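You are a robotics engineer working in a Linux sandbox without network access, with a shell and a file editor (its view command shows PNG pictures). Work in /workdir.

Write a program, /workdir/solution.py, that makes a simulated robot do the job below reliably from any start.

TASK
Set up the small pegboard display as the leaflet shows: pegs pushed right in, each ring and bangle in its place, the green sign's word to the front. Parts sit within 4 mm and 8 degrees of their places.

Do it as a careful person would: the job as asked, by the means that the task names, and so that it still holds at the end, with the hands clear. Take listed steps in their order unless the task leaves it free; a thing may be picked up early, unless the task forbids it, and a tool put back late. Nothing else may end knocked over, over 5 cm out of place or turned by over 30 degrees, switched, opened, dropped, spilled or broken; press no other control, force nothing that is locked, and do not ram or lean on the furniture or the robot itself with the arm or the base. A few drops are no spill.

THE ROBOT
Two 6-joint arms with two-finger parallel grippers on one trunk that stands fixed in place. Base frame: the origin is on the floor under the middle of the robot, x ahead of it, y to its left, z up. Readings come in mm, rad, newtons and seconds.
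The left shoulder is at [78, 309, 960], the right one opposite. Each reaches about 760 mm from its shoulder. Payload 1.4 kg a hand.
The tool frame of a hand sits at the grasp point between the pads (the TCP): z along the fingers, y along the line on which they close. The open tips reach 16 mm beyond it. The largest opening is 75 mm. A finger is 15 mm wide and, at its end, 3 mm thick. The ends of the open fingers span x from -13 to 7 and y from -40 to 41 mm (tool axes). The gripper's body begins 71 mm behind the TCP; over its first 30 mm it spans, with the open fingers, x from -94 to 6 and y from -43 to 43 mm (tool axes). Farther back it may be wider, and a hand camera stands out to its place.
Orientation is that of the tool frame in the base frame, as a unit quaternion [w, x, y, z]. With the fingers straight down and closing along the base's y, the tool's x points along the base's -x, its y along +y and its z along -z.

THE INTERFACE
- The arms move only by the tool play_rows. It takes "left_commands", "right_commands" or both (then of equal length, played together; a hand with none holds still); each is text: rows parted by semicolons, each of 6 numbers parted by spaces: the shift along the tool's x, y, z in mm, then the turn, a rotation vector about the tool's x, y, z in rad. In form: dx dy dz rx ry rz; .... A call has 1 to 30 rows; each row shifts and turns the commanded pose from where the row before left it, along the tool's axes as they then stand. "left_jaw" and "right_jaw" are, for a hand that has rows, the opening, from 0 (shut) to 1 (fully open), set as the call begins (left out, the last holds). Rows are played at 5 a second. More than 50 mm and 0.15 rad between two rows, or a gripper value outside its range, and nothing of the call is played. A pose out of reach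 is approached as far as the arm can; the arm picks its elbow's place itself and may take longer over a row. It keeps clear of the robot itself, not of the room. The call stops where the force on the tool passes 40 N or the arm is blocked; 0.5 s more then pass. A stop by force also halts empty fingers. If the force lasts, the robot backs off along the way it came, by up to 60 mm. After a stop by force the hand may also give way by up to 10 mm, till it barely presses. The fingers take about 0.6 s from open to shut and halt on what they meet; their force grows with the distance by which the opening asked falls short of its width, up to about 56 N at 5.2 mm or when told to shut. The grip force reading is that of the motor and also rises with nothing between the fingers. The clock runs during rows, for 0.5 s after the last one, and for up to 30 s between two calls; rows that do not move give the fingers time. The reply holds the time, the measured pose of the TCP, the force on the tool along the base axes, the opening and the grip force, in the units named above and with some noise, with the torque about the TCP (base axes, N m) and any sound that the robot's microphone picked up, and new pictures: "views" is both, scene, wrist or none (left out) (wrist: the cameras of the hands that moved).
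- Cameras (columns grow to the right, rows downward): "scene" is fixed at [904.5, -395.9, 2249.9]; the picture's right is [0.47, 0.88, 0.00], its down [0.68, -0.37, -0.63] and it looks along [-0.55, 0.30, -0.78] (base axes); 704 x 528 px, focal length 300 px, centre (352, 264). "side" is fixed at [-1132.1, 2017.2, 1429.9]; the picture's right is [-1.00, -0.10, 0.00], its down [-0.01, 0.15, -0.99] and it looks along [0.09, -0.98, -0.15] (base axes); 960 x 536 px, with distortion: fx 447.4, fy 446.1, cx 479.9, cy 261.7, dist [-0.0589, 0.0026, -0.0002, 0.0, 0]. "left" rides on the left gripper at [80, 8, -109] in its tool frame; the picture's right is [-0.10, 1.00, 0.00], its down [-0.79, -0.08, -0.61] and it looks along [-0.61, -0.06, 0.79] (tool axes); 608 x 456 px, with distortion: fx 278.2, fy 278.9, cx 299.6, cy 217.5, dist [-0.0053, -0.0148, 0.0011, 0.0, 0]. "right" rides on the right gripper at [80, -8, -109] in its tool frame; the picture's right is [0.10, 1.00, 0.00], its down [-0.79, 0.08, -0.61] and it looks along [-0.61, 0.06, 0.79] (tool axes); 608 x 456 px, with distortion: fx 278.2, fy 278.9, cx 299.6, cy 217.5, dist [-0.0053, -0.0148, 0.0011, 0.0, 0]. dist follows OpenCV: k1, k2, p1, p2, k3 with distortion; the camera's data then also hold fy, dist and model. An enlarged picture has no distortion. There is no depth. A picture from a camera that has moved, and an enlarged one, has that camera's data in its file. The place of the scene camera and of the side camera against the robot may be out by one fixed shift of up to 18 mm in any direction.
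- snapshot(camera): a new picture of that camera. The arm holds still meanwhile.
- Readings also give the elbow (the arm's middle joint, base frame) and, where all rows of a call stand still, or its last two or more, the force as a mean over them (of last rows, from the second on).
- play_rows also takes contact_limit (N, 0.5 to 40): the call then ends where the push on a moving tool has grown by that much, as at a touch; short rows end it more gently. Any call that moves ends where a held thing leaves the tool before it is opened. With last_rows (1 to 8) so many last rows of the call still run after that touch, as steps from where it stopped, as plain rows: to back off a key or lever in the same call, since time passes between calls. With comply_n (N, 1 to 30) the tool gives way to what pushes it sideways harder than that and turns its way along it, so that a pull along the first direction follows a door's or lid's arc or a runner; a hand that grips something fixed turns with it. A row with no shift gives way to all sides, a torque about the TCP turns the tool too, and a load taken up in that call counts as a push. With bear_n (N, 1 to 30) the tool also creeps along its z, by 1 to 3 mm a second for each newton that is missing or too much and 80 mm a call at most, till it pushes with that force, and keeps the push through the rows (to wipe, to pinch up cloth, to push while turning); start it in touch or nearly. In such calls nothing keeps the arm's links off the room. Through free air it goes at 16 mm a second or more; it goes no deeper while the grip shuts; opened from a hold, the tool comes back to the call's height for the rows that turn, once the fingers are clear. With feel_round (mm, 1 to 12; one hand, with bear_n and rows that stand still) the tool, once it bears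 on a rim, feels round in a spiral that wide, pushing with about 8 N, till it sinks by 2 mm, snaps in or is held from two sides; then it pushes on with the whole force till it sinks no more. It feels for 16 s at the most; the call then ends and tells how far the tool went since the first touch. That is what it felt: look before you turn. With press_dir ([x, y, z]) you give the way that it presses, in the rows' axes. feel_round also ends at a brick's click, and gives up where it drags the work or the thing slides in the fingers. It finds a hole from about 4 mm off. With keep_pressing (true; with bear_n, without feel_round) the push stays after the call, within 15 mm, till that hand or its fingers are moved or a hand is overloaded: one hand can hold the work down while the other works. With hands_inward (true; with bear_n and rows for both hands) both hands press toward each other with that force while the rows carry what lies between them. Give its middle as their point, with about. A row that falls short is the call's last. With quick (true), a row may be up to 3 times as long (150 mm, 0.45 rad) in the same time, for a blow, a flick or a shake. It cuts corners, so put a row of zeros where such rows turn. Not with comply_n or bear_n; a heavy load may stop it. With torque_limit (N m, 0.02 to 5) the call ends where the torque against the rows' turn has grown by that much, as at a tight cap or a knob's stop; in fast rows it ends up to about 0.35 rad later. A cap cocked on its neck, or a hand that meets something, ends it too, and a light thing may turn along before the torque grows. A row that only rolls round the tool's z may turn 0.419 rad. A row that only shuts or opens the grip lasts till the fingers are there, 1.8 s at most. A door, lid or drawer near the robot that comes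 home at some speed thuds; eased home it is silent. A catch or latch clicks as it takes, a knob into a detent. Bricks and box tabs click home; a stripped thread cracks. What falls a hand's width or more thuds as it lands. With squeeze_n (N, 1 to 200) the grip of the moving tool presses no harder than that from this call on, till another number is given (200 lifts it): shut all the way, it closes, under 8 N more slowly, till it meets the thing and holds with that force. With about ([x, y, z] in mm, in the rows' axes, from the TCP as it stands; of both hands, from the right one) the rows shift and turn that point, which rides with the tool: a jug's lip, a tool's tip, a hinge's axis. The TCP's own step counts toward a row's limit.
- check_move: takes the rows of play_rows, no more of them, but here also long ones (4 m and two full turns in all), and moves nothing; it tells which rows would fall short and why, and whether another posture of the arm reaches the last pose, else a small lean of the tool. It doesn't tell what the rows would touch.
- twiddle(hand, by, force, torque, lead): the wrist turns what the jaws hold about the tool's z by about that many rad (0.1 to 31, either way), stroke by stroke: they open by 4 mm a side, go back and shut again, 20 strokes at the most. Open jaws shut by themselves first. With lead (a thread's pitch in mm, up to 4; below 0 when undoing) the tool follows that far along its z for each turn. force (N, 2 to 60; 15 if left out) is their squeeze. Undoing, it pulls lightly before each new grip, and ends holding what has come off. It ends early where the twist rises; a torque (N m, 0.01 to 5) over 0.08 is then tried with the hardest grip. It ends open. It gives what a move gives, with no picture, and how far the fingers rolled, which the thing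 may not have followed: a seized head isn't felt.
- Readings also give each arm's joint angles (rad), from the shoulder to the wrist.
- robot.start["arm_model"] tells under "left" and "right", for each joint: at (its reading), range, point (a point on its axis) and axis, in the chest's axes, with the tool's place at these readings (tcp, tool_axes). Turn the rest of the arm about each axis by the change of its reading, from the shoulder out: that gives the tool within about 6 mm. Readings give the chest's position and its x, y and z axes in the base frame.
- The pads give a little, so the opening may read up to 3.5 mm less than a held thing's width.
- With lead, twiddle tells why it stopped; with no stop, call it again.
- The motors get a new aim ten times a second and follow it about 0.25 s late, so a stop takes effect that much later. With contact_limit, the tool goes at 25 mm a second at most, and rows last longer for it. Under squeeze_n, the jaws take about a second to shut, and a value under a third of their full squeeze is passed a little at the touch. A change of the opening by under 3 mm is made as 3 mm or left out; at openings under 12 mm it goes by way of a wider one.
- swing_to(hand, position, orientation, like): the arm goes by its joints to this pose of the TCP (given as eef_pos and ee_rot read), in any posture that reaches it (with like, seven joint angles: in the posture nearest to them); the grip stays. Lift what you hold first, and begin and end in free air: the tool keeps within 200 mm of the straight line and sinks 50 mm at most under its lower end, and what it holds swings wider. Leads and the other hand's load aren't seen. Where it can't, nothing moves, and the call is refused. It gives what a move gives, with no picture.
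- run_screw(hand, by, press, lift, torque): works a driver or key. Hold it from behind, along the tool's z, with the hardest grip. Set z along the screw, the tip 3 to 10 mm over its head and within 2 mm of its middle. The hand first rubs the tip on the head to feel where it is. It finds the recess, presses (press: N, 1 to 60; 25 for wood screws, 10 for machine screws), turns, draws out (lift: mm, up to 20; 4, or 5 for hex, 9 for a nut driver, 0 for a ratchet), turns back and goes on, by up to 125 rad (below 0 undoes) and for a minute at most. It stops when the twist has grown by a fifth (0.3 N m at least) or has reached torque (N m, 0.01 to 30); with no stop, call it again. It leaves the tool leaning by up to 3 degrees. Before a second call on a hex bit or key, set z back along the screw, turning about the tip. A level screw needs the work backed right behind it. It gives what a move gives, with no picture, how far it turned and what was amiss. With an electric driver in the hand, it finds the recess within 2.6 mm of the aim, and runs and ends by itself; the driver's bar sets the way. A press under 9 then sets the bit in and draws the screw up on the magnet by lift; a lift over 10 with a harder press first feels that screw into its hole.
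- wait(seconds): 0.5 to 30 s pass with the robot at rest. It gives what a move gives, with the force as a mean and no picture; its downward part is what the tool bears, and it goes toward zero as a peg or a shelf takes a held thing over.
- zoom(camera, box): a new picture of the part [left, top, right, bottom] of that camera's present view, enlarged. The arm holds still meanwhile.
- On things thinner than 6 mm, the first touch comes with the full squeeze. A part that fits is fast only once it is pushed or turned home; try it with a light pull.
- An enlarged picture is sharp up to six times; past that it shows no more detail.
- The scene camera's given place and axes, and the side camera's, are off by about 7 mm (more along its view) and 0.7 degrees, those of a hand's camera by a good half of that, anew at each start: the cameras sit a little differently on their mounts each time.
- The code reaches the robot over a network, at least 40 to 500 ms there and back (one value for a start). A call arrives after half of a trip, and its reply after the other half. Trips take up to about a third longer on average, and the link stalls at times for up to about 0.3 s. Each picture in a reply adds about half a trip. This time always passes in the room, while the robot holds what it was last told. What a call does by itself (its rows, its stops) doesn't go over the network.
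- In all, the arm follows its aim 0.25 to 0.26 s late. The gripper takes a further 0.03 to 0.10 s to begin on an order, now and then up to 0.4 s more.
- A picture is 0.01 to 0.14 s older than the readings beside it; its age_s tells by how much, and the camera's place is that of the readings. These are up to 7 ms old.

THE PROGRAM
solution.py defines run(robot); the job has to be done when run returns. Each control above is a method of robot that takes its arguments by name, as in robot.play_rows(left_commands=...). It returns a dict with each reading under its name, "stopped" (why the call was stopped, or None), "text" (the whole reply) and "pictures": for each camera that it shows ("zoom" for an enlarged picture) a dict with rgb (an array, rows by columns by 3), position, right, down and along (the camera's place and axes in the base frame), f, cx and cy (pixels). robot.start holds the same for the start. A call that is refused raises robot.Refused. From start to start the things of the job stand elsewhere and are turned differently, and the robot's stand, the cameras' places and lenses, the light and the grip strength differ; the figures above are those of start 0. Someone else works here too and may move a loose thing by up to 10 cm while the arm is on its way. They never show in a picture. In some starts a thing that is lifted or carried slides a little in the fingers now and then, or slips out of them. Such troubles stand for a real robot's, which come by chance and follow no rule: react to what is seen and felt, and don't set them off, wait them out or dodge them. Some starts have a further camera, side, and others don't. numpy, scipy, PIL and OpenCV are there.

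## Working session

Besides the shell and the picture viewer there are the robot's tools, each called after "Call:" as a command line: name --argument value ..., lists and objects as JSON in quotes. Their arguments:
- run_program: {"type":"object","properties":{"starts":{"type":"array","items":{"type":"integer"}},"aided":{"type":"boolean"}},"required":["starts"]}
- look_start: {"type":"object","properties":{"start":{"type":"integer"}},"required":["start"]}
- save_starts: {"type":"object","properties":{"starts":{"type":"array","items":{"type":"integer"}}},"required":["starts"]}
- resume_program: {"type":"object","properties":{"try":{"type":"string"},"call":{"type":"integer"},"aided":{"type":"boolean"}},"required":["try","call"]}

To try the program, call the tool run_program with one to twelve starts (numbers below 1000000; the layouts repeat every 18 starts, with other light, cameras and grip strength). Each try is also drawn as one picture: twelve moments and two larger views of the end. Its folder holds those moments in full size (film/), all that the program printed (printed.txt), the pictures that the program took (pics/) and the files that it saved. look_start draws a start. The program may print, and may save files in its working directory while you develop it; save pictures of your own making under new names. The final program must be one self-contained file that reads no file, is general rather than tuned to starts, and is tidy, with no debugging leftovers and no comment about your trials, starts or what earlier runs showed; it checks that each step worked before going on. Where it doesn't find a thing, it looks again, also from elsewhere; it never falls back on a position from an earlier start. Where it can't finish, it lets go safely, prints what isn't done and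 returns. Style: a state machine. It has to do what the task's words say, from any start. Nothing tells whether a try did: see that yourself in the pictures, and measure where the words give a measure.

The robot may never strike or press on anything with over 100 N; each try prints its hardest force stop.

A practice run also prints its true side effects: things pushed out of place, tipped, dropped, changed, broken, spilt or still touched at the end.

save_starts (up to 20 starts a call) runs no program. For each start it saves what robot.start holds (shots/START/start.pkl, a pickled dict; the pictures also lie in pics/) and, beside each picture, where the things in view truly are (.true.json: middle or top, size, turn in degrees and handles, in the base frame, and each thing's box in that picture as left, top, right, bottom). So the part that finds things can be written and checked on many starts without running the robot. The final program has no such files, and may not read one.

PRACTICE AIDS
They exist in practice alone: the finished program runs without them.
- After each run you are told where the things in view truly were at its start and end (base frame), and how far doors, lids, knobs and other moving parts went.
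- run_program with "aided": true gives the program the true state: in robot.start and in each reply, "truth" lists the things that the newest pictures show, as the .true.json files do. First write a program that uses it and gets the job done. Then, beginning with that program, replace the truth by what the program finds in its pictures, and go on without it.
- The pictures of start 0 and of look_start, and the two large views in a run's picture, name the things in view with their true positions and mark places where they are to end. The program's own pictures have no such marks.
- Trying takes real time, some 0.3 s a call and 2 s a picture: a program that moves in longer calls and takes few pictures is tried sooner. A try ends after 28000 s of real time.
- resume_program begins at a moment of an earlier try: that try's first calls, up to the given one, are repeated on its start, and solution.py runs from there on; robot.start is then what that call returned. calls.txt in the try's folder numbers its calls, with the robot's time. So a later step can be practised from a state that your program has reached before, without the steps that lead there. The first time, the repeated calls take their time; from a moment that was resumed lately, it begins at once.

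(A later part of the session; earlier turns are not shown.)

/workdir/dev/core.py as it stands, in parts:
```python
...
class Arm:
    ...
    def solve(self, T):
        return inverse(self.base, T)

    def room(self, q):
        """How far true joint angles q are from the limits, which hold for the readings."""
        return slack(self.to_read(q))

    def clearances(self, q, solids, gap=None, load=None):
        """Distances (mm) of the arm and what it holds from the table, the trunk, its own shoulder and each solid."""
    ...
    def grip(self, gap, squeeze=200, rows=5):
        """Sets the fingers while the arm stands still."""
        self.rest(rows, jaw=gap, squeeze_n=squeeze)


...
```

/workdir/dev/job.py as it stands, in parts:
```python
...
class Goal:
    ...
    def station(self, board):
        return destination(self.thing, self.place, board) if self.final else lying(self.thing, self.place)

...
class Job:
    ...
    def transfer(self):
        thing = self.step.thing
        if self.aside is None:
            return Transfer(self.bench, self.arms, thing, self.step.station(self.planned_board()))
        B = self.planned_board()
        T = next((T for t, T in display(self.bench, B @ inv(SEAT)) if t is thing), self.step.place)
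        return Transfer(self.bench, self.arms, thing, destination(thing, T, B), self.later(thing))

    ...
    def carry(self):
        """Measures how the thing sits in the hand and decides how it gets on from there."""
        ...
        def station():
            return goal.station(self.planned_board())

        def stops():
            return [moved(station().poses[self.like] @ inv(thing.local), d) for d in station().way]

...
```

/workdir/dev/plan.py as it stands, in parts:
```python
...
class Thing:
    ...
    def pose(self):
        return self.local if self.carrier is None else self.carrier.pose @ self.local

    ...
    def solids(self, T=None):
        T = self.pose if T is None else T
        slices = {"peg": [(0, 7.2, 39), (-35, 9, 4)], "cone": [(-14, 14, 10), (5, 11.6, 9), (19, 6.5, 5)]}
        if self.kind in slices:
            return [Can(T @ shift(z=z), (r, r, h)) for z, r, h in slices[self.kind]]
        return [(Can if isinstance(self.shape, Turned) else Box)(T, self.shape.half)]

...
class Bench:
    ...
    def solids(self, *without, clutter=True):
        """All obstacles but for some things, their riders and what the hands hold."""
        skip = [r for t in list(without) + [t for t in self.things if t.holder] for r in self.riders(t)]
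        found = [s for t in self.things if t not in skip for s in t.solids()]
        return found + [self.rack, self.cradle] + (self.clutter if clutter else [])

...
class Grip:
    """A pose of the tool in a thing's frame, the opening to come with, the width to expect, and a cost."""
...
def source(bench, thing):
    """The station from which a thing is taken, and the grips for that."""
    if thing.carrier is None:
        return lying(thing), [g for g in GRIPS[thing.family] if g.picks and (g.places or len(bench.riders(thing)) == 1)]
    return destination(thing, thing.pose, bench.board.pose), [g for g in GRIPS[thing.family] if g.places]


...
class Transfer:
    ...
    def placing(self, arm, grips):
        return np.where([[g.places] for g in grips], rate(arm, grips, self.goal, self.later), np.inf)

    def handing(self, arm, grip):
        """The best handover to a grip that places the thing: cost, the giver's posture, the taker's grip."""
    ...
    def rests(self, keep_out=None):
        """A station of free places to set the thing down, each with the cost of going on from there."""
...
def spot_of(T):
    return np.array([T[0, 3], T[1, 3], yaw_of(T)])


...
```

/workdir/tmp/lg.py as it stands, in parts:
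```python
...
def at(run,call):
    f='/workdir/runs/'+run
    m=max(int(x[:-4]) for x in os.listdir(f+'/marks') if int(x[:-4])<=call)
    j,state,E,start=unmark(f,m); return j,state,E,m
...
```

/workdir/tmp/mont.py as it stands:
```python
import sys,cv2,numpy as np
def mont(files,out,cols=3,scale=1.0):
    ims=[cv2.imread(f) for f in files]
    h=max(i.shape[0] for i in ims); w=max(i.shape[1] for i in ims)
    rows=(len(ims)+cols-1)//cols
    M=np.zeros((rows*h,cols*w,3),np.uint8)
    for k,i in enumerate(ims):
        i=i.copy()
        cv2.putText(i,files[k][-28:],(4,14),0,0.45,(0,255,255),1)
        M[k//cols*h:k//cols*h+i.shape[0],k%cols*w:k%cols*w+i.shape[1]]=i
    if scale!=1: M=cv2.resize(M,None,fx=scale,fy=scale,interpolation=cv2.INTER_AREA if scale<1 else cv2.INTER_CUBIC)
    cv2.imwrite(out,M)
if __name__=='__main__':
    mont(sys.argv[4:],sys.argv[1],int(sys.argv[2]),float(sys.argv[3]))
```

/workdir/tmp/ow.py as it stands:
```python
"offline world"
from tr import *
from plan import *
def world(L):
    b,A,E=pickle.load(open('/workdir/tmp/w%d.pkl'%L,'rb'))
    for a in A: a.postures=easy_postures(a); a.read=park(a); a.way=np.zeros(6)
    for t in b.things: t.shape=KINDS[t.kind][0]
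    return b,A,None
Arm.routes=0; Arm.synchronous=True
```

View /workdir/runs/061_start55/film.png

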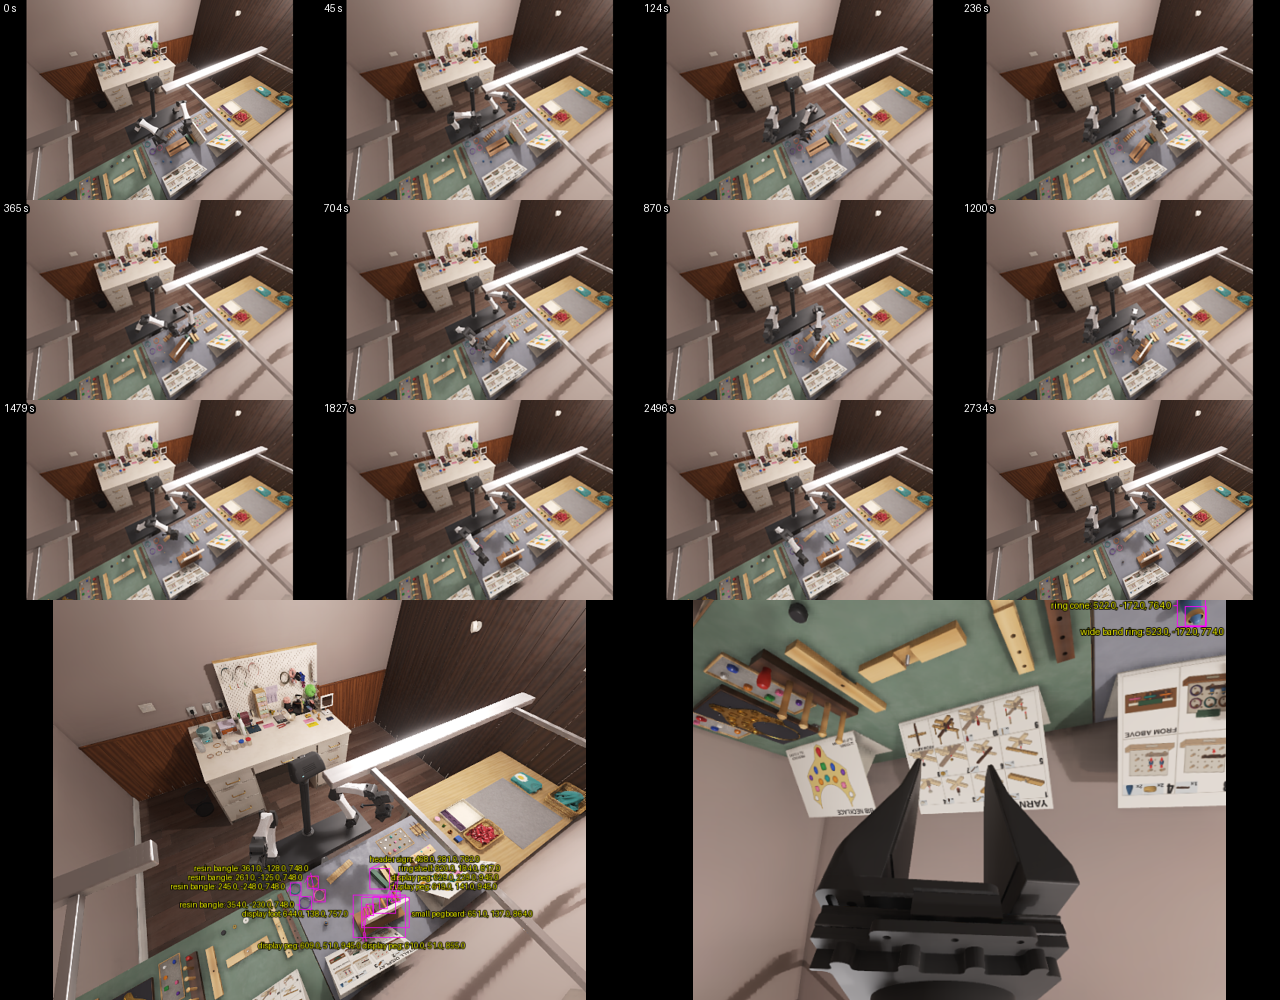

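```bash
cd /workdir; sed -n 276,345p runs/061_start55/log.txt | cut -c1-150; cat tmp/t2.py tmp/tru.py
```

```text
[577]   sight shelf held  sup 0.85/0.85 n 242 d [ 2.   0.6 -1.7] [-1.4  0.1  1.2] err [-1.2 -0.3  1.3]
[582]   settle 0.80 in 4
[583]   grip left 16.6
[586] CARRY shelf 1275s
[588]   sight shelf held  sup 0.80/0.94 n 87 d [ 0.1  0.6 -0.3] [ 0.1 -0.   0.3] err [-0.6 -0.2  1.8]
[588] PLACE shelf 1278s
[592]   sight board   sup 0.87/0.93 n 137 d [2.7 3.2 0.3] [-0.1  0.7  0.4] err [ 0.9 -0.5  0.1]
[592]   sight shelf held  sup 0.50/0.52 n 124 d [-1.6  1.2 -1.8] [-2.8  1.6 -0.2] err [ 4.2 -4.5  2.1]
[595]   sight board  FAILED sup 0.19/0.21 n 155 d [-2.2 -1.  -0.1] [ 0.2 -0.8  0.5] err [-17.3  -5.5  -0. ]
[595]   sight board   sup 0.88/0.94 n 176 d [15.8  4.7 -0.1] [-0.   0.1  1.3] err [ 0.6  0.5 -0.1]
[595]   sight shelf held  sup 0.50/0.50 n 127 d [ 0.1  0.2 -0.2] [ 0.1 -0.3 -0.3] err [ 4.7 -3.9  1.7]
[598]   settle 1.46 in 3
[600]   sight board  FAILED sup 0.17/0.20 n 156 d [-1.6  0.5  0.1] [ 0.2 -0.2  0.3] err [-17.9  -5.1   0. ]
[600]   sight board   sup 0.84/0.92 n 177 d [17.4  6.3  0.2] [ 0.  -0.   0.7] err [0.9 1.  0.2]
[600]   sight shelf held  sup 0.55/0.56 n 124 d [ 1.   0.  -1.6] [ 0.2  1.1 -0.5] err [ 2.2 -3.2  1.3]
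[604]   settle 0.64 in 4
[606]   sight board  FAILED sup 0.12/0.15 n 170 d [-0.2  2.4 -2.1] [-0.2  0.1 -0.3] err [-20.3  -6.6  -1.9]
[606]   sight board   sup 0.83/0.91 n 194 d [20.5  9.1  0. ] [ 0.  -0.1 -4.3] err [0.3 0.4 0.2]
[606]   sight shelf held  sup 0.51/0.52 n 127 d [ 0.9  0.1 -0.9] [-0.1  0.3  0.1] err [ 1.9 -3.5  1.7]
[612]   settle 3.26 in 6
[620]   settle 2.84 in 7
[620]   TROUBLE the shelf does not come down to its place ['place', 'lower']
[620] RECOVER shelf 1363s
[623] CARRY shelf 1369s
[625]   sight shelf held  sup 0.56/0.60 n 123 d [-0.2 -0.   0.1] [ 0.  -0.2  0. ] err [ 0.9 -5.8  2.2]
[625] PLACE shelf 1372s
[628]   sight board  FAILED sup 0.14/0.14 n 121 d [-5.3  0.4  0.2] [ 0.4 -1.3  0.7] err [-27.9 -11.3   1.4]
[628]   sight board  FAILED sup 0.44/0.50 n 173 d [11.  14.5 -1. ] [ 0.5 -1.6 -0.9] err [-11.9   3.    0.2]
[628]   sight board   sup 0.71/0.83 n 185 d [23.1  8.9  0.1] [ 0.1 -0.9 -8.4] err [ 0.3 -2.4  1.3]
[628]   sight shelf held  sup 0.51/0.58 n 125 d [ 0.1  0.  -0. ] [-0.2  0.1  0.3] err [ 0.7 -5.6  1.9]
[631]   sight board  FAILED sup 0.12/0.12 n 142 d [-1.7 -1.9  0.1] [ 0.  -0.1 -0. ] err [-23.3 -10.3   0.4]
[631]   sight board   sup 0.48/0.54 n 229 d [18.5 11.  -0.3] [ 0.2 -0.6 -1.6] err [-3.3  2.9  0. ]
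[631]   sight shelf held  sup 0.54/0.54 n 123 d [ 0.3  0.1 -0.3] [ 0.2  0.1 -0.3] err [ 0.2 -3.6  2.9]
[638]   settle 1.34 in 7
[640]   sight board  FAILED sup 0.14/0.17 n 177 d [3.1 3.9 0.3] [0.  0.9 0.3] err [-19.3   2.8   0.4]
[640]   sight board   sup 0.50/0.52 n 189 d [17.   6.1  0.3] [ 0.2  0.6 -2.8] err [-5.5  5.3  0.4]
[640]   sight shelf held  sup 0.52/0.54 n 127 d [ 0.4  0.1 -0.3] [-0.1 -0.9  0.1] err [ 0.1 -2.6  3.3]
[649]   settle 2.36 in 9
[651]   sight board  FAILED sup 0.21/0.26 n 165 d [6.6 0.2 0.2] [-0.2  1.8 -0.8] err [-13.9   2.5   0.6]
[651]   sight board   sup 0.78/0.96 n 198 d [21.6 -2.2 -0.1] [-0.2  1.1 -8.3] err [1.1 0.4 0.3]
[651]   sight shelf held  sup 0.54/0.56 n 123 d [ 0.5 -0.  -0.8] [ 0.3  0.6 -0.4] err [-0.8 -1.3  2.3]
[656]   settle 8.48 in 5
[662]   settle 6.53 in 5
[662]   TROUBLE the shelf does not come down to its place ['place', 'lower']
[662] RECOVER shelf 1468s
[665] CARRY shelf 1476s
[667]   sight shelf held  sup 0.93/0.91 n 128 d [-0.2 -1.   3.7] [0.1 1.3 0.8] err [ 0.  -2.4  1.7]
[667] PLACE shelf 1478s
[670]   sight board   sup 0.83/0.92 n 104 d [-2.4 -3.9  0.6] [-0.1 -0.8 -0.2] err [-0.2 -2.5  1.9]
[670]   sight shelf held  sup 0.85/0.92 n 126 d [-0.  -0.1  0.1] [ 0. -0.  0.] err [ 1.1 -2.   1.7]
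[673]   sight board   sup 0.92/0.98 n 157 d [-0.2  0.2  0.1] [-0. -0. -0.] err [-0.4 -2.3  2. ]
[673]   sight shelf held  sup 0.89/0.91 n 125 d [-0.   0.1 -0.1] [-0.1 -0.  -0.1] err [ 0.4 -1.5  2.1]
[678]   settle 0.78 in 5
[680]   sight board   sup 0.90/0.97 n 157 d [ 0.  -0.6 -0.3] [0. 0. 0.] err [-0.4 -2.9  1.8]
[680]   sight shelf held  sup 0.93/0.95 n 129 d [0.  0.  0.1] [0.  0.  0.1] err [ 0.6 -2.3  2. ]
[685]   settle 0.48 in 4
[688]   settle 0.56 in 3
[691]   settle 1.12 in 3
[695] CHECK shelf 1519s
[697]   sight board   sup 0.90/0.99 n 174 d [-0.2  0.3  0.4] [-0.1 -0.1  0.1] err [ 0.4 -2.6  2.1]
[697]   sight shelf   sup 0.99/0.99 n 211 d [-0.5 -0.7 -1.8] [-0.5 -2.8 -0.2] err [ 0.7 -2.7  1.2]
[697]   misfit 2.0 mm 2.8 deg [-0.41 -0.73 -1.84]
[697] CHOOSE shelf 1521s
[697] PICK ring 1521s
[702]   sight ring  FAILED sup 0.00/0.00 n 137 d [0.2 0.3 0. ] [-0. -0.  0.] err [-14.5 -52.6   0. ]
[702]   TROUBLE the ring is not where it was ['pick', 'approach']
[702] RECOVER ring 1528s
[703] SEARCH ring 1529s
[712] CHOOSE ring 1543s
[712] PICK ring 1543s
from lg import *
np.set_printoptions(precision=1,suppress=True,linewidth=200)
run,c0,c1=sys.argv[1],int(sys.argv[2]),int(sys.argv[3])
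last=None
for e,j in replay(run,c0,c1):
    k=[a for a in j.arms if a.name+'_commands' in e['kw']]
    if not k: continue
    a=k[0]; T=a.pose; r=e['r']
    print(e['n'],a.name,T[:3,3],'dq',None if last is None else (a.read-last)*1000,'F',a.force,'clear %.1f'%a.clearance(a.q,j.bench.solids(*j.bench.all('cone'))),'room %.2f'%a.room(a.q)); last=a.read
print(np.round(a.q,2).tolist())
"true offsets of all mounted things in the board's frame"
import sys,pickle; sys.path.insert(0,'/workdir/dev')
from job import *
np.set_printoptions(precision=1,suppress=True,linewidth=200)
def places():
    d={'display peg':[peg_place(h) for h in PEG_HOLES],'ring shelf':[SHELF_PLACE],'ring cone':[SHELF_PLACE@r for r in RECESSES],
       'wide band ring':[SHELF_PLACE@r@RING_PLACE for r in RECESSES],'resin bangle':[bangle_place(c) for c in BANGLE_HOLES],'header sign':[SIGN_PLACE]}
    return {k:np.array([T[:3,3] for T in v]) for k,v in d.items()}
def offsets(truth):
    f=[t for t in truth if t['name']=='display foot']; b=[t for t in truth if t['name']=='small pegboard']
    if not f or not b: return []
    B=pose(p=b[0]['centre'])@turn('z',(f[0]['yaw']+180)%180-90)
    out=[]
    for t in truth:
        if t['name'] in places() and 'centre' in t:
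            p=apply(inv(B),t['centre']); d=p-places()[t['name']]; k=np.linalg.norm(d,axis=1).argmin()
            if np.linalg.norm(d[k])<15: out.append((t['name'],k,d[k]))
    return out
if __name__=='__main__':
    for e in pickle.load(open('/workdir/runs/%s/log.pkl'%sys.argv[1],'rb')):
        if e['r'].get('truth') and int(sys.argv[3])<=e['n']<=int(sys.argv[4]):
            o=[x for x in offsets(e['r']['truth']) if sys.argv[2] in x[0]]
            if o: print(e['n'],*['%d%s'%(k,d) for _,k,d in o])
```

```bash
cd /workdir; R=runs/061_start55; python tmp/mont.py tmp/m.jpg 3 0.8 $R/s0588.jpg $R/s0592.jpg $R/s0595.jpg $R/s0600.jpg $R/s0667.jpg $R/s0673.jpg; cat tmp/lg.py; cd tmp; python t2.py 061_start55 588 600; python tru.py 061_start55 e 586 600
```

```text
"offline access to a run: job state at a mark and arm poses at calls"
import sys; sys.path.insert(0,'/workdir/dev')
from dbg import *
import os
def at(run,call):
    f='/workdir/runs/'+run
    m=max(int(x[:-4]) for x in os.listdir(f+'/marks') if int(x[:-4])<=call)
    j,state,E,start=unmark(f,m); return j,state,E,m
def replay(run,c0,c1):
    j,state,E,m=at(run,c0)
    for e in pickle.load(open('/workdir/runs/%s/log.pkl'%run,'rb')):
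        if m<e['n']<=c1:
            if 'left_eef_pos' in e['r']:
                for a in j.arms: a.update(e['r'])
            if e['n']>=c0: yield e,j

def sighting(path):
    d=pickle.load(open(path,'rb')); v=d['view']; v.rgb=cv2.imdecode(v.rgb,1); v.open=v.free(); return d
def views_of(run):
    f='/workdir/runs/'+run; log=pickle.load(open(f+'/log.pkl','rb')); pics=sorted(glob.glob(f+'/pics/*.json'),key=lambda p:int(os.path.basename(p).split('_')[0]))
    shots=[e for e in log if e['name'] in('zoom','snapshot')]; out={}
    for e,p in zip(shots,pics[-len(shots):]):
        for e2,j in replay(run,e['n']-1,e['n']): pass
        d=json.load(open(p)); d['rgb']=cv2.imread(p[:-4]+'png')[...,::-1]
        out[e['n']]=View(next(a for a in j.arms if a.name==e['kw']['camera']),d),j
    return out
589 left [346.8 100.9 857.1] dq None F [-3.4  3.5  1.3] clear 30.0 room 0.79
590 left [431.3 106.  870.4] dq [ -211.2   661.6   -17.1 -1386.7  -987.3  1310.9] F [-5.1  2.1  2.2] clear 17.5 room 0.25
591 left [431.2 105.9 870.8] dq [-0.2 -1.4  0.4  0.4 -0.3 -1.7] F [-0.7 -1.1 -2. ] clear 17.6 room 0.25
593 left [449.  110.8 838.8] dq [ 51.8  73.8 -37.1  39.1  97.6 -49.1] F [-5.2 -0.8  4.2] clear -2.7 room 0.34
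594 left [448.8 110.3 839.1] dq [-1.2 -1.1 -0.3  1.4 -1.  -0.7] F [-2.9 -0.1 -0.4] clear -2.4 room 0.34
596 left [462.  115.4 836.1] dq [ 34.2  25.7 -37.2  -8.5  17.3  -1.6] F [-6.9  1.6  5.4] clear -15.5 room 0.36
597 left [465.3 116.6 837.3] dq [  7.5  -0.9 -12.4  20.5  -0.1  17.8] F [-5.2  0.2 -2.5] clear -18.6 room 0.36
598 left [465.4 117.4 837.5] dq [ 1.4  0.4  0.9 -1.7 -0.3  7.2] F [-4.8 -1.6  0. ] clear -18.9 room 0.36
599 left [465.2 116.9 837.5] dq [-1.1  0.2 -0.1  0.  -0.2 -0.1] F [-4.1  0.4  1.4] clear -18.7 room 0.36
[-0.8, 0.9, 2.17, -1.15, 0.53, 1.27]
586 2[ 0.1  1.  -1.5] 1[ 0.1 -0.1 -1.5] 4[ 0.4  0.8 -1.5] 0[-0.2  1.  -1.5] 3[-0.5  0.  -1.5] 5[-0.1  0.  -1.5]
587 2[ 0.1  1.  -1.5] 1[ 0.1 -0.1 -1.5] 4[ 0.4  0.8 -1.5] 0[-0.2  1.  -1.5] 3[-0.5  0.  -1.5] 5[-0.1  0.  -1.5]
588 2[ 0.1  1.  -1.5] 1[ 0.1 -0.1 -1.5] 4[ 0.4  0.8 -1.5] 0[-0.2  1.  -1.5] 3[-0.5  0.  -1.5] 5[-0.1  0.  -1.5]
589 2[ 0.1  1.  -1.5] 1[ 0.1 -0.1 -1.5] 4[ 0.4  0.8 -1.5] 0[-0.2  1.  -1.5] 3[-0.5  0.  -1.5] 5[-0.1  0.  -1.5]
590 2[-0.1  0.  -1.5] 1[-0.8  0.2 -1.5] 4[ 0.1 -0.1 -1.5] 0[-1.5  0.3 -1.5] 3[ 0.1 -1.2 -1.5] 5[ 0.8 -0.3 -1.5]
591 2[-0.1  0.  -1.5] 1[-0.8  0.2 -1.5] 4[ 0.1 -0.1 -1.5] 0[-1.5  0.3 -1.5] 3[ 0.1 -1.2 -1.5] 5[ 0.8 -0.3 -1.5]
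592 2[-0.1  0.  -1.5] 1[-0.8  0.2 -1.5] 4[ 0.1 -0.1 -1.5] 0[-1.5  0.3 -1.5] 3[ 0.1 -1.2 -1.5] 5[ 0.8 -0.3 -1.5]
593 2[-0.4  1.2 -1.5] 1[-1.1 -0.2 -1.5] 4[ 0.1  0.4 -1.5] 0[-1.2  0.2 -1.5] 3[-0.5 -1.1 -1.5] 5[ 0.5  0.9 -1.5]
594 2[-0.4  1.2 -1.5] 1[-1.1 -0.2 -1.5] 4[ 0.1  0.4 -1.5] 0[-1.2  0.2 -1.5] 3[-0.5 -1.1 -1.5] 5[ 0.5  0.9 -1.5]
595 2[-0.4  1.2 -1.5] 1[-1.1 -0.2 -1.5] 4[ 0.1  0.4 -1.5] 0[-1.2  0.2 -1.5] 3[-0.5 -1.1 -1.5] 5[ 0.5  0.9 -1.5]
596 2[-2.3  0.8 -1.5] 1[-2.1  0.6 -1.5] 4[ 0.1  0.9 -1.5] 0[-0.9  0.1 -1.5] 3[ 0.7 -1.5 -1.5] 5[-1.   1.4 -1.5]
597 2[-1.   1.4 -1.5] 1[-1.1  0.3 -1.5] 4[ 0.1  0.9 -1.5] 0[-0.9  0.1 -1.5] 3[ 0.7 -1.5 -1.5] 5[-0.1  1.1 -1.5]
598 2[-1.   1.4 -1.5] 1[-1.1  0.3 -1.5] 4[ 1.1  0.6 -1.5] 0[-0.9  0.1 -1.5] 3[ 1.  -0.5 -1.5] 5[ 0.8  0.8 -1.5]
599 2[-1.   1.4 -1.5] 1[-1.1  0.3 -1.5] 4[ 1.1  0.6 -1.5] 0[-0.9  0.1 -1.5] 3[ 1.  -0.5 -1.5] 5[ 0.8  0.8 -1.5]
600 2[-1.   1.4 -1.5] 1[-1.1  0.3 -1.5] 4[ 1.1  0.6 -1.5] 0[-0.9  0.1 -1.5] 3[ 1.  -0.5 -1.5] 5[ 0.8  0.8 -1.5]
```

View /workdir/tmp/m.jpg

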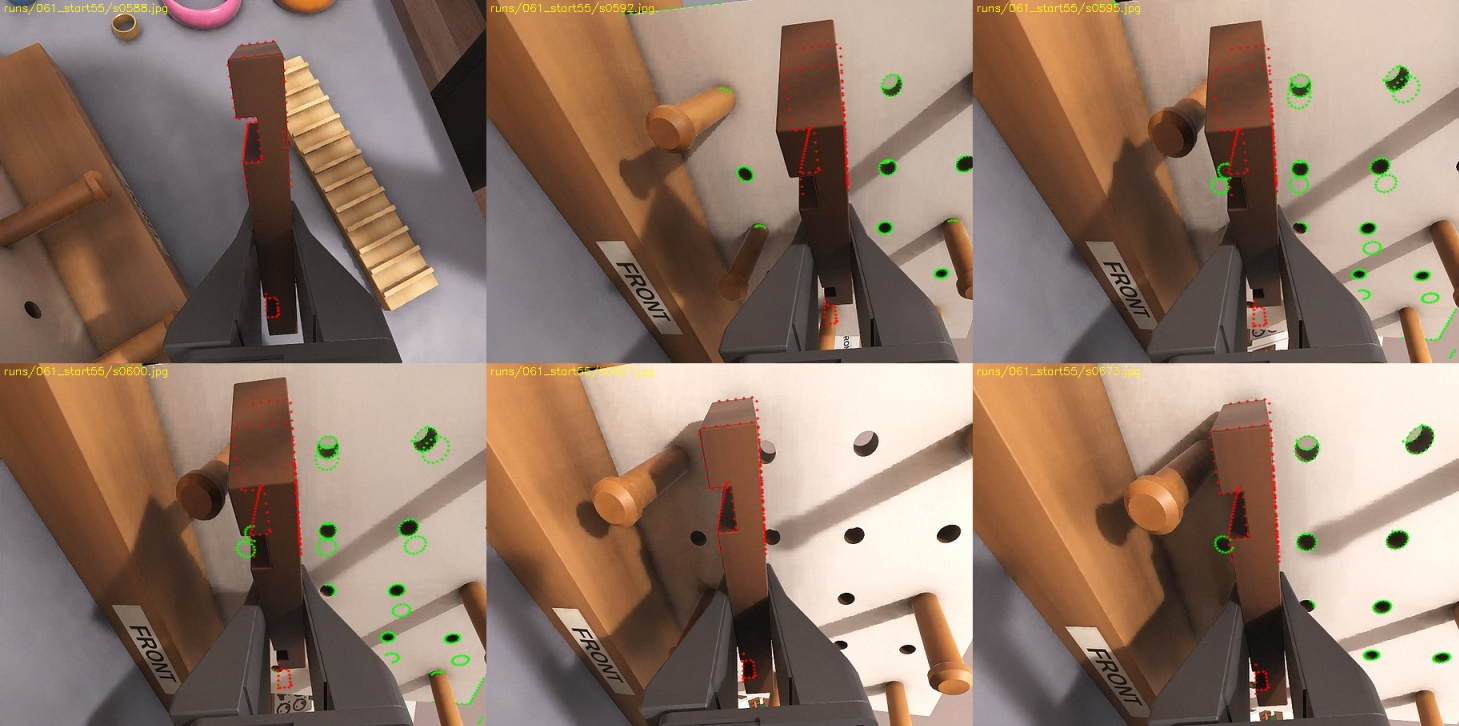

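```bash
cd /workdir; grep -n "shelf [0-9]*s\|by \|TROUBLE\|  ! " runs/061_start61/log.txt | sed -n 1,200p | awk '/shelf/{f=1} f' | head -60 | cut -c1-150 | tr '\n' ';'; echo; grep "by \|PICK" runs/061_start60/log.txt | tail -36 | tr '\n' ';'; echo;  grep "by \|PICK" runs/061_start59/log.txt | tr '\n' ';'
```

```text
278:[596] PICK shelf 1235s;283:[608]   by left 1;284:[608] CARRY shelf 1252s;286:[610] PLACE shelf 1255s;294:[638] CHOOSE shelf 1288s;295:[638] PICK shelf 1288s;300:[652]   by left 2;301:[652] CARRY shelf 1303s;303:[654] PLACE shelf 1306s;309:[673] CHOOSE shelf 1328s;310:[673] PICK shelf 1328s;315:[687]   by left 2;316:[687] CARRY shelf 1343s;318:[689] PLACE shelf 1346s;324:[711] CHOOSE shelf 1370s;325:[711] PICK shelf 1370s;330:[723]   by left 2;331:[723] CARRY shelf 1384s;333:[725] PLACE shelf 1388s;339:[740] CHOOSE shelf 1406s;340:[740] PICK shelf 1406s;345:[752]   by left 2;346:[752] CARRY shelf 1420s;348:[754] PLACE shelf 1423s;354:[769] CHOOSE shelf 1442s;355:[769] PICK shelf 1442s;360:[782]   by left 2;361:[782] CARRY shelf 1457s;363:[784] PLACE shelf 1460s;369:[800] CHOOSE shelf 1478s;370:[800] PICK shelf 1478s;375:[813]   by left 2;376:[813] CARRY shelf 1492s;378:[815] PLACE shelf 1496s;384:[835] CHOOSE shelf 1518s;385:[835] PICK shelf 1518s;390:[847]   by left 2;391:[847] CARRY shelf 1532s;393:[849] PLACE shelf 1535s;399:[866] CHOOSE shelf 1554s;400:[866] PICK shelf 1554s;405:[880]   by left 2;406:[880] CARRY shelf 1569s;408:[882] PLACE shelf 1572s;414:[897] CHOOSE shelf 1590s;415:[897] PICK shelf 1590s;420:[910]   by left 2;421:[910] CARRY shelf 1605s;423:[912] PLACE shelf 1609s;429:[928] CHOOSE shelf 1627s;430:[928] PICK shelf 1627s;435:[941]   by left 2;436:[941] CARRY shelf 1642s;438:[943] PLACE shelf 1646s;444:[960] CHOOSE shelf 1666s;445:[960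] PICK shelf 1666s;450:[974]   by left 2;451:[974] CARRY shelf 1681s;453:[976] PLACE shelf 1684s;461:[996] CHOOSE shelf 1706s;
[1154]   by right 0;[1176] PICK pink 2162s;[1193]   by left 3;[1220] PICK purple 2222s;[1235]   by right 5;[1257] PICK purple 2275s;[1270]   by right 5;[1291] PICK purple 2323s;[1303]   by right 5;[1322] PICK purple 2374s;[1336]   by right 5;[1363] PICK purple 2427s;[1376]   by right 5;[1397] PICK purple 2473s;[1409]   by right 5;[1428] PICK purple 2518s;[1441]   by right 5;[1464] PICK purple 2570s;[1476]   by right 5;[1496] PICK purple 2616s;[1508]   by right 5;[1527] PICK purple 2659s;[1540]   by right 5;[1563] PICK purple 2708s;[1576]   by right 5;[1601] PICK purple 2760s;[1614]   by right 5;[1635] PICK purple 2804s;[1647]   by right 5;[1665] PICK purple 2842s;[1677]   by right 5;[1702] PICK purple 2887s;[1714]   by right 5;[1733] PICK purple 2928s;[1747]   by right 5;[1771] PICK purple 2976s;
[94] PICK board 386s;[99] PICK board 394s;[113]   by left 2;[151] PICK peg 506s;[165]   by right 3;[213] PICK peg 626s;[227]   by right 3;[290] PICK peg 756s;[304]   by right 5;[352] PICK peg 862s;[365]   by left 3;[429] PICK peg 999s;[429] PICK peg 1002s;[429] PICK peg 1004s;[429] PICK peg 1007s;[429] PICK peg 1009s;
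```

```bash
cd /workdir/tmp; cat > why.py <<'EOF'
"why is a station infeasible for a grip"
from lg import *
np.set_printoptions(precision=2,suppress=True,linewidth=200)
def why(arm,grip,station,solids,top=3):
    tools=station.poses@grip.pose; stops=station.stops(tools); q=arm.solve(stops); room=arm.room(q)
    free=arm.clearances(q,solids,grip.opening,np.zeros((0,4)))
    jump=np.abs(q-q[0]).max((0,2))
    score=np.minimum(room.min(0)*50,free.min((0,2)))
    for k in np.argsort(-score)[:top]:
        i=np.unravel_index(free[:,k].argmin(),free[:,k].shape)
        s=solids[i[1]-3] if i[1]>2 else None
        print('  like',k,'room',room[:,k],'free',free[:,k].min(1),'jump %.2f'%jump[k],'worst',i[1],'' if s is None else (type(s).__name__,getattr(s,'half',None),s.pose[:3,3] if hasattr(s,'pose') else ''))
if __name__=='__main__':
    j,state,E,m=at(sys.argv[1],int(sys.argv[2])); print(state,m,spot_of(j.bench.foot.pose))
    th=j.step.thing; plan=j.transfer()
    if th.holder:
        arm=th.holder; g=Grip(inv(th.local),th.grip.opening,th.grip.width)
        print('measured'); why(arm,g,plan.goal,plan.later)
        print('nominal'); why(arm,th.grip,plan.goal,plan.later)
        print(plan.placing(arm,[g]).min(),plan.placing(arm,[th.grip]).min(),plan.handing(arm,g)[0],plan.handing(arm,th.grip)[0])
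    else:
        st,grips=source(j.bench,th)
        for arm in j.arms:
            for n,g in enumerate(grips):
                print(arm.name,n,end=''); why(arm,g,st,plan.solids,1)
EOF
export OMP_NUM_THREADS=1 OPENBLAS_NUM_THREADS=1
python why.py 061_start60 1749; python why.py 061_start61 1106; python why.py 061_start55 1485;  python why.py 061_start59 429
```

```text
State.PLACE 1749 [484.81  65.39  12.55]
measured
  like 33 room [0.24 0.21 0.26 0.27 0.17] free [-3.05  1.65 10.93  5.95  6.75] jump 0.19 worst 0 
  like 32 room [0.17 0.13 0.18 0.19 0.09] free [ 7.02 10.66  8.15  7.31 -3.1 ] jump 0.19 worst 1 
  like 31 room [ 0.07  0.02  0.04  0.08 -0.03] free [ 5.36  8.68 -1.81  8.74 -5.67] jump 0.19 worst 1 
nominal
  like 36 room [0.34 0.31 0.39 0.38 0.29] free [ 1.78  7.98 14.38  4.7   3.32] jump 0.20 worst 0 
  like 37 room [0.29 0.25 0.33 0.32 0.23] free [-3.33  3.33 13.72  0.53  5.5 ] jump 0.21 worst 12 ('Can', array([9., 9., 4.]), array([447.4 , -35.36, 854.5 ]))
  like 33 room [0.25 0.23 0.28 0.28 0.19] free [-4.91 -0.99 16.52  2.88  4.2 ] jump 0.19 worst 0 
inf 2.491058099102823 inf inf
State.PLACE 1106 [469.52 -40.69   7.95]
measured
  like 0 room [0.7  0.62 0.49 0.65 0.58] free [-17.43 -17.47 -16.07 -17.43 -12.2 ] jump 0.20 worst 4 ('Box', array([  9. , 130. , 117.5]), array([477.88, -39.52, 863.46]))
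  like 4 room [0.54 0.45 0.31 0.49 0.43] free [-19.62 -21.7  -12.6  -19.62 -20.09] jump 0.23 worst 4 ('Box', array([  9. , 130. , 117.5]), array([477.88, -39.52, 863.46]))
  like 2 room [0.62 0.54 0.4  0.57 0.51] free [-21.87 -20.61 -15.71 -21.87 -17.59] jump 0.21 worst 4 ('Box', array([  9. , 130. , 117.5]), array([477.88, -39.52, 863.46]))
nominal
  like 0 room [0.71 0.63 0.5  0.66 0.59] free [-17.5  -17.5  -16.36 -17.5  -12.3 ] jump 0.20 worst 4 ('Box', array([  9. , 130. , 117.5]), array([477.88, -39.52, 863.46]))
  like 2 room [0.63 0.55 0.42 0.58 0.52] free [-21.74 -20.27 -16.86 -21.74 -17.65] jump 0.21 worst 4 ('Box', array([  9. , 130. , 117.5]), array([477.88, -39.52, 863.46]))
  like 4 room [0.55 0.46 0.32 0.5  0.44] free [-20.22 -22.16 -12.34 -19.72 -19.97] jump 0.22 worst 4 ('Box', array([  9. , 130. , 117.5]), array([477.88, -39.52, 863.46]))
inf inf inf inf
State.PLACE 1485 [636.1  127.78  -6.98]
measured
  like 20 room [-0.22 -0.22 -0.22 -0.22 -0.22] free [30. 30. 30. 30. 30.] jump 0.10 worst 1 
  like 10 room [-0.22 -0.22 -0.22 -0.22 -0.22] free [-5.5   7.69 30.   -1.04  8.76] jump 0.10 worst 18 ('Can', array([9., 9., 4.]), array([566.41,  45.06, 943.8 ]))
  like 21 room [-0.22 -0.22 -0.22 -0.22 -0.22] free [30. 30. 30. 30. 30.] jump 0.11 worst 1 
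nominal
  like 20 room [-0.22 -0.22 -0.22 -0.22 -0.22] free [30. 30. 30. 30. 30.] jump 0.10 worst 1 
  like 10 room [-0.22 -0.22 -0.22 -0.22 -0.22] free [-4.89  7.49 30.   -0.6   9.92] jump 0.10 worst 18 ('Can', array([9., 9., 4.]), array([566.41,  45.06, 943.8 ]))
  like 21 room [-0.22 -0.22 -0.22 -0.22 -0.22] free [30. 30. 30. 30. 30.] jump 0.11 worst 1 
inf inf inf inf
State.CHOOSE 429 [514.62  15.13  17.06]
left 0  like 7 room [0.2  0.18 0.26 0.19 0.24] free [30. 30. 30. 30. 30.] jump 0.14 worst 1 
left 1  like 7 room [0.22 0.2  0.3  0.22 0.28] free [30. 30. 30. 30. 30.] jump 0.19 worst 1 
left 2  like 7 room [0.24 0.21 0.31 0.23 0.31] free [30. 30. 30. 30. 30.] jump 0.24 worst 1 
left 3  like 7 room [0.28 0.25 0.22 0.26 0.32] free [30. 30. 30. 30. 30.] jump 0.30 worst 1 
left 4  like 7 room [0.3  0.23 0.19 0.29 0.27] free [30. 30. 30. 30. 30.] jump 0.34 worst 1 
right 0  like 7 room [0.23 0.19 0.25 0.19 0.21] free [30. 30. 30. 30. 30.] jump 0.14 worst 1 
right 1  like 17 room [0.18 0.18 0.18 0.18 0.18] free [30. 30. 30. 30. 30.] jump 0.20 worst 1 
right 2  like 17 room [0.18 0.18 0.18 0.18 0.19] free [30. 30. 30. 30. 30.] jump 0.21 worst 1 
right 3  like 17 room [0.16 0.16 0.16 0.17 0.17] free [30. 30. 30. 30. 30.] jump 0.22 worst 1 
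right 4  like 17 room [0.13 0.12 0.11 0.13 0.14] free [30. 30. 30. 30. 30.] jump 0.22 worst 1 
```

```bash
cd /workdir/tmp; export OMP_NUM_THREADS=1 OPENBLAS_NUM_THREADS=1; cat > t10.py <<'EOF'
from why import *
j,state,E,m=at('061_start61',1106); plan=j.transfer(); th=j.step.thing
sec=[g for g in GRIPS['shelf'] if not g.picks]
for a in j.arms:
    c=plan.placing(a,sec).min(1); print(a.name,c)
    for k in np.argsort(c)[:2]: why(a,sec[k],plan.goal,plan.later,1)
c=plan.placing(j.arms[0],sec).min(1)
for n,g in enumerate(GRIPS['shelf'][:12]):
    print(n,[round(float(plan.handing(a,g)[0]),2) for a in j.arms],end=' ')
st=plan.rests(); print(st.costs[::2]); print(st.poses[::2,:2,3].T)
print('---- 59')
j,state,E,m=at('061_start59',429); th=next(s for s in j.steps if not s.done).thing; j.step=next(s for s in j.steps if not s.done); plan=j.transfer()
st,grips=source(j.bench,th); print(th.pose[:3,3])
for arm in j.arms:
    for n,g in enumerate(grips):
        print(arm.name,n,end=''); why(arm,g,st,plan.solids,1)
EOF
python t10.py; cat pv.py | head -30
```

```text
left [inf inf inf inf inf inf inf inf inf inf inf inf inf inf inf inf inf inf inf inf]
  like 4 room [0.16 0.16 0.11 0.19 0.19] free [  1.19 -21.06 -11.59   4.1   13.3 ] jump 0.20 worst 1 
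  like 4 room [0.25 0.19 0.15 0.25 0.22] free [ 8.62 -0.35  5.06 10.42 30.  ] jump 0.17 worst 1 
right [inf inf inf inf inf inf inf inf inf inf inf inf inf inf inf inf inf inf inf inf]
  like 4 room [0.13 0.09 0.13 0.16 0.22] free [ -0.79 -25.96 -22.97   0.83   6.8 ] jump 0.19 worst 1 
  like 4 room [-0.15 -0.22 -0.18 -0.11 -0.04] free [  0.76 -24.98 -25.89   1.74   5.47] jump 0.22 worst 1 
0 [inf, inf] 1 [inf, inf] 2 [inf, inf] 3 [inf, inf] 4 [inf, inf] 5 [inf, inf] 6 [inf, inf] 7 [inf, inf] 8 [inf, inf] 9 [inf, inf] 10 [inf, inf] 11 [inf, inf] [12.97 12.95 12.98 12.98 12.99 13.13 13.04 13.29   inf   inf 12.63 12.96 12.67 12.7  13.   12.98 13.3  13.46 15.23 12.95 12.78 13.11 13.11   inf   inf 12.68 13.06 13.42   inf 12.99 12.73 12.67 12.77
 12.65 12.83 12.66   inf   inf 12.87 13.1 ]
[[314. 300. 272. 258. 258. 636. 636. 678. 678. 678. 328. 286. 314. 300. 272. 244. 622. 664. 706. 622. 300. 258. 244. 650. 692. 328. 286. 608. 692. 356. 328. 328. 286. 328. 244. 328. 636. 678. 244.
  328.]
 [184. 226. 184. 226. 268. 226. 268. 198. 240. 282. 198. 198. 240. 156. 240. 198. 212. 212. 212. 254. 212. 212. 254. 240. 212. 170. 254. 254. 254. 128. 198. 156. 212. 114. 212.  72. 226. 226. 254.
   30.]]
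---- 59
[379.74 109.3  759.01]
left 0  like 0 room [-0.03 -0.1  -0.22 -0.08 -0.21] free [-40.58 -40.57 -40.55 -40.57 -40.55] jump 0.19 worst 4 ('Box', array([  9. , 130. , 117.5]), array([522.61,  17.42, 862.81]))
left 1  like 0 room [0.35 0.29 0.19 0.3  0.2 ] free [-26.36 -26.35 -26.35 -26.36 -26.35] jump 0.16 worst 4 ('Box', array([  9. , 130. , 117.5]), array([522.61,  17.42, 862.81]))
left 2  like 0 room [0.65 0.59 0.48 0.6  0.49] free [-49.47 -49.48 -34.2  -49.48 -32.98] jump 0.17 worst 4 ('Box', array([  9. , 130. , 117.5]), array([522.61,  17.42, 862.81]))
left 3  like 0 room [0.94 0.86 0.76 0.88 0.76] free [-23.59 -23.26 -26.2  -23.94 -26.77] jump 0.18 worst 14 ('Can', array([9., 9., 4.]), array([432.87,  84.81, 943.38]))
left 4  like 0 room [1.15 1.14 1.02 1.15 1.03] free [-31.16  -8.64 -12.97 -12.52 -14.99] jump 0.20 worst 14 ('Can', array([9., 9., 4.]), array([432.87,  84.81, 943.38]))
left 5  like 0 room [0.94 0.96 1.   0.96 1.  ] free [-16.92   0.49  -8.71  -2.89  -7.4 ] jump 0.21 worst 14 ('Can', array([9., 9., 4.]), array([432.87,  84.81, 943.38]))
left 6  like 0 room [0.76 0.77 0.81 0.77 0.81] free [-1.56  5.59 -0.57  2.84  0.82] jump 0.24 worst 3 ('Box', array([ 62.5, 150. ,  17. ]), array([514.62,  15.13, 757.  ]))
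right 0  like 0 room [-0.21 -0.21 -0.21 -0.21 -0.21] free [-44.61 -43.37 -40.32 -43.63 -40.65] jump 0.10 worst 4 ('Box', array([  9. , 130. , 117.5]), array([522.61,  17.42, 862.81]))
right 1  like 0 room [-0.21 -0.21 -0.21 -0.21 -0.21] free [-43.52 -41.66 -37.68 -42.03 -38.09] jump 0.10 worst 4 ('Box', array([  9. , 130. , 117.5]), array([522.61,  17.42, 862.81]))
right 2  like 0 room [-0.21 -0.21 -0.21 -0.21 -0.21] free [-38.22 -35.9  -29.98 -36.34 -31.37] jump 0.11 worst 4 ('Box', array([  9. , 130. , 117.5]), array([522.61,  17.42, 862.81]))
right 3  like 0 room [-0.21 -0.21 -0.21 -0.21 -0.21] free [-26.06 -24.63 -27.02 -24.96 -27.45] jump 0.11 worst 14 ('Can', array([9., 9., 4.]), array([432.87,  84.81, 943.38]))
right 4  like 0 room [0.32 0.27 0.15 0.28 0.16] free [ -3.52  -0.41 -12.97   1.33 -14.99] jump 0.20 worst 13 ('Can', array([ 7.2,  7.2, 39. ]), array([466.45,  94.62, 944.58]))
right 5  like 0 room [0.55 0.52 0.45 0.53 0.45] free [-2.06  3.15 -8.71  2.79 -7.4 ] jump 0.17 worst 14 ('Can', array([9., 9., 4.]), array([432.87,  84.81, 943.38]))
right 6  like 0 room [0.71 0.69 0.64 0.69 0.64] free [-1.56  5.59 -0.57  2.84  0.82] jump 0.16 worst 3 ('Box', array([ 62.5, 150. ,  17. ]), array([514.62,  15.13, 757.  ]))
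"plan view of a bench"
from ow import *
COL=dict(foot=(60,120,180),board=(200,200,200),shelf=(80,100,200),sign=(60,160,60),peg=(40,140,220),cone=(220,140,60),ring=(0,220,255),orange=(0,140,255),teal=(160,160,0),pink=(200,120,255),purple=(200,40,140))
S=0.42
def px(p): return np.int32(np.round(np.stack([(520-np.asarray(p)[...,1])*S,(860-np.asarray(p)[...,0])*S],-1)))
def poly(im,s,c,t=-1):
    pts=apply(s.pose,np.array([(a,b,d) for a in(-1,1) for b in(-1,1) for d in(-1,1)])*s.half)
    if isinstance(s,Can) and abs(s.pose[2,2])>.9: cv2.circle(im,tuple(px(s.pose[:3,3]).tolist()),int(s.half[0]*S),c,t)
    elif t<0: cv2.fillConvexPoly(im,cv2.convexHull(px(pts)),c)
    else: cv2.polylines(im,[cv2.convexHull(px(pts))],True,c,t)
def planview(b,label='',feet=()):
    im=np.full((int(700*S),int(1020*S),3),255,np.uint8)
    y,x=np.mgrid[:im.shape[0],:im.shape[1]]; P=np.stack([860-y/S,520-x/S,0*x+TABLE+1.],-1)
    im[b.clutter[0].distance(P)<0]=(170,170,170)
    poly(im,b.rack,(0,0,0),1); poly(im,b.cradle,(0,0,0),1)
    for t in b.things:
        for s in t.solids(): poly(im,s,COL[t.kind])
    F=b.foot.pose; cv2.line(im,tuple(px(apply(F,[8,-130,0])).tolist()),tuple(px(apply(F,[8,130,0])).tolist()),(0,0,0),2)
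    cv2.circle(im,tuple(px(apply(F,[-45,0,0])).tolist()),2,(0,0,0),-1)
    for F in feet: poly(im,Box(F,FOOT.half),(0,0,255),1)
    for x in(400,500,600,700): cv2.line(im,tuple(px([x,520]).tolist()),tuple(px([x,495]).tolist()),(0,0,0),1)
    cv2.putText(im,label,(5,im.shape[0]-6),0,.5,(0,0,0)); im[:,-1]=0; im[-1]=0
    return im
if __name__=='__main__':
    ims=[]
    for L in range(18):
        b,A,V=world(L); ims.append(planview(b,'L%d'%L))
        pickle.dump((b,A),open('b%d.pkl'%L,'wb')) if 0 else None
    sheet(ims,4,'m.png')
```

```bash
cd /workdir
ctx(){ grep -n -B$3 -A$4 "$2" runs/061_start$1/log.txt | cut -d' ' -f1- | sed 's/^[0-9]*[-:]//; s/  */ /g' | cut -c1-130; }; ctx 56 TROUBLE 3 5 | head -70
```

```text
[445] CHOOSE peg 1008s
[445] PICK peg 1008s
[450] sight peg FAILED sup 0.32/0.36 n 183 d [1.3 0.8 0. ] [-0.1 -0.3 -0.8] err [-0.2 -5.2 -0. ]
[450] TROUBLE the peg is not where it was ['pick', 'approach']
[450] RECOVER peg 1020s
[451] SEARCH peg 1021s
[461] CHOOSE peg 1038s
[461] PICK peg 1038s
[466] sight peg sup 0.95/0.97 n 184 d [ 1.2 1.5 -0.1] [-0.1 -0.3 0.2] err [1. 1.9 1. ]
-
[520] CHOOSE peg 1146s
[520] PICK peg 1146s
[525] sight peg FAILED sup 0.27/0.45 n 181 d [ 0. -1.1 -0. ] [ 0. 0.1 -0.6] err [ -1.2 -10.6 0.3]
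[525] TROUBLE the peg is not where it was ['pick', 'approach']
[525] RECOVER peg 1157s
[526] SEARCH peg 1158s
[536] CHOOSE peg 1177s
[536] PICK peg 1177s
[541] sight peg sup 0.92/0.93 n 185 d [ 1.1 1.2 -0.1] [-0. -0.1 0.2] err [1.4 1.3 1.6]
-
[1010] CHOOSE orange 1853s
[1010] PICK teal 1853s
[1015] sight teal FAILED sup 0.04/0.07 n 234 d [-4. 1.8 -0. ] [-0. 0. 0.] err [-45.4 -45.4 -0.2]
[1015] TROUBLE the teal is not where it was ['pick', 'approach']
[1015] RECOVER teal 1860s
[1016] SEARCH teal 1861s
[1025] CHOOSE teal 1875s
[1025] PICK teal 1875s
[1029] sight teal sup 0.89/0.95 n 207 d [-0.7 0.1 -0. ] [-0.1 -0.3 -0.1] err [0.5 0.9 0.3]
-
[1217] sight sign held sup 0.69/0.77 n 75 d [-1.1 0.2 -2.1] [ 0.5 -1.6 -0.5] 
[1217] PLACE sign 2138s
[1218] ! left stopped in row 7 (left hand): the held thing left the tool; the commanded pose is now the measured one heard: thud s
[1218] TROUBLE the left arm was held up on its way ['place', 'travel', 'go']
[1218] RECOVER sign 2140s
[1219] SEARCH sign 2141s
[1232] CHOOSE sign 2163s
[1232] PICK sign 2163s
[1236] sight sign sup 0.88/0.97 n 113 d [-0. -0.8 0.8] [-0.1 0. -0.1] 
```

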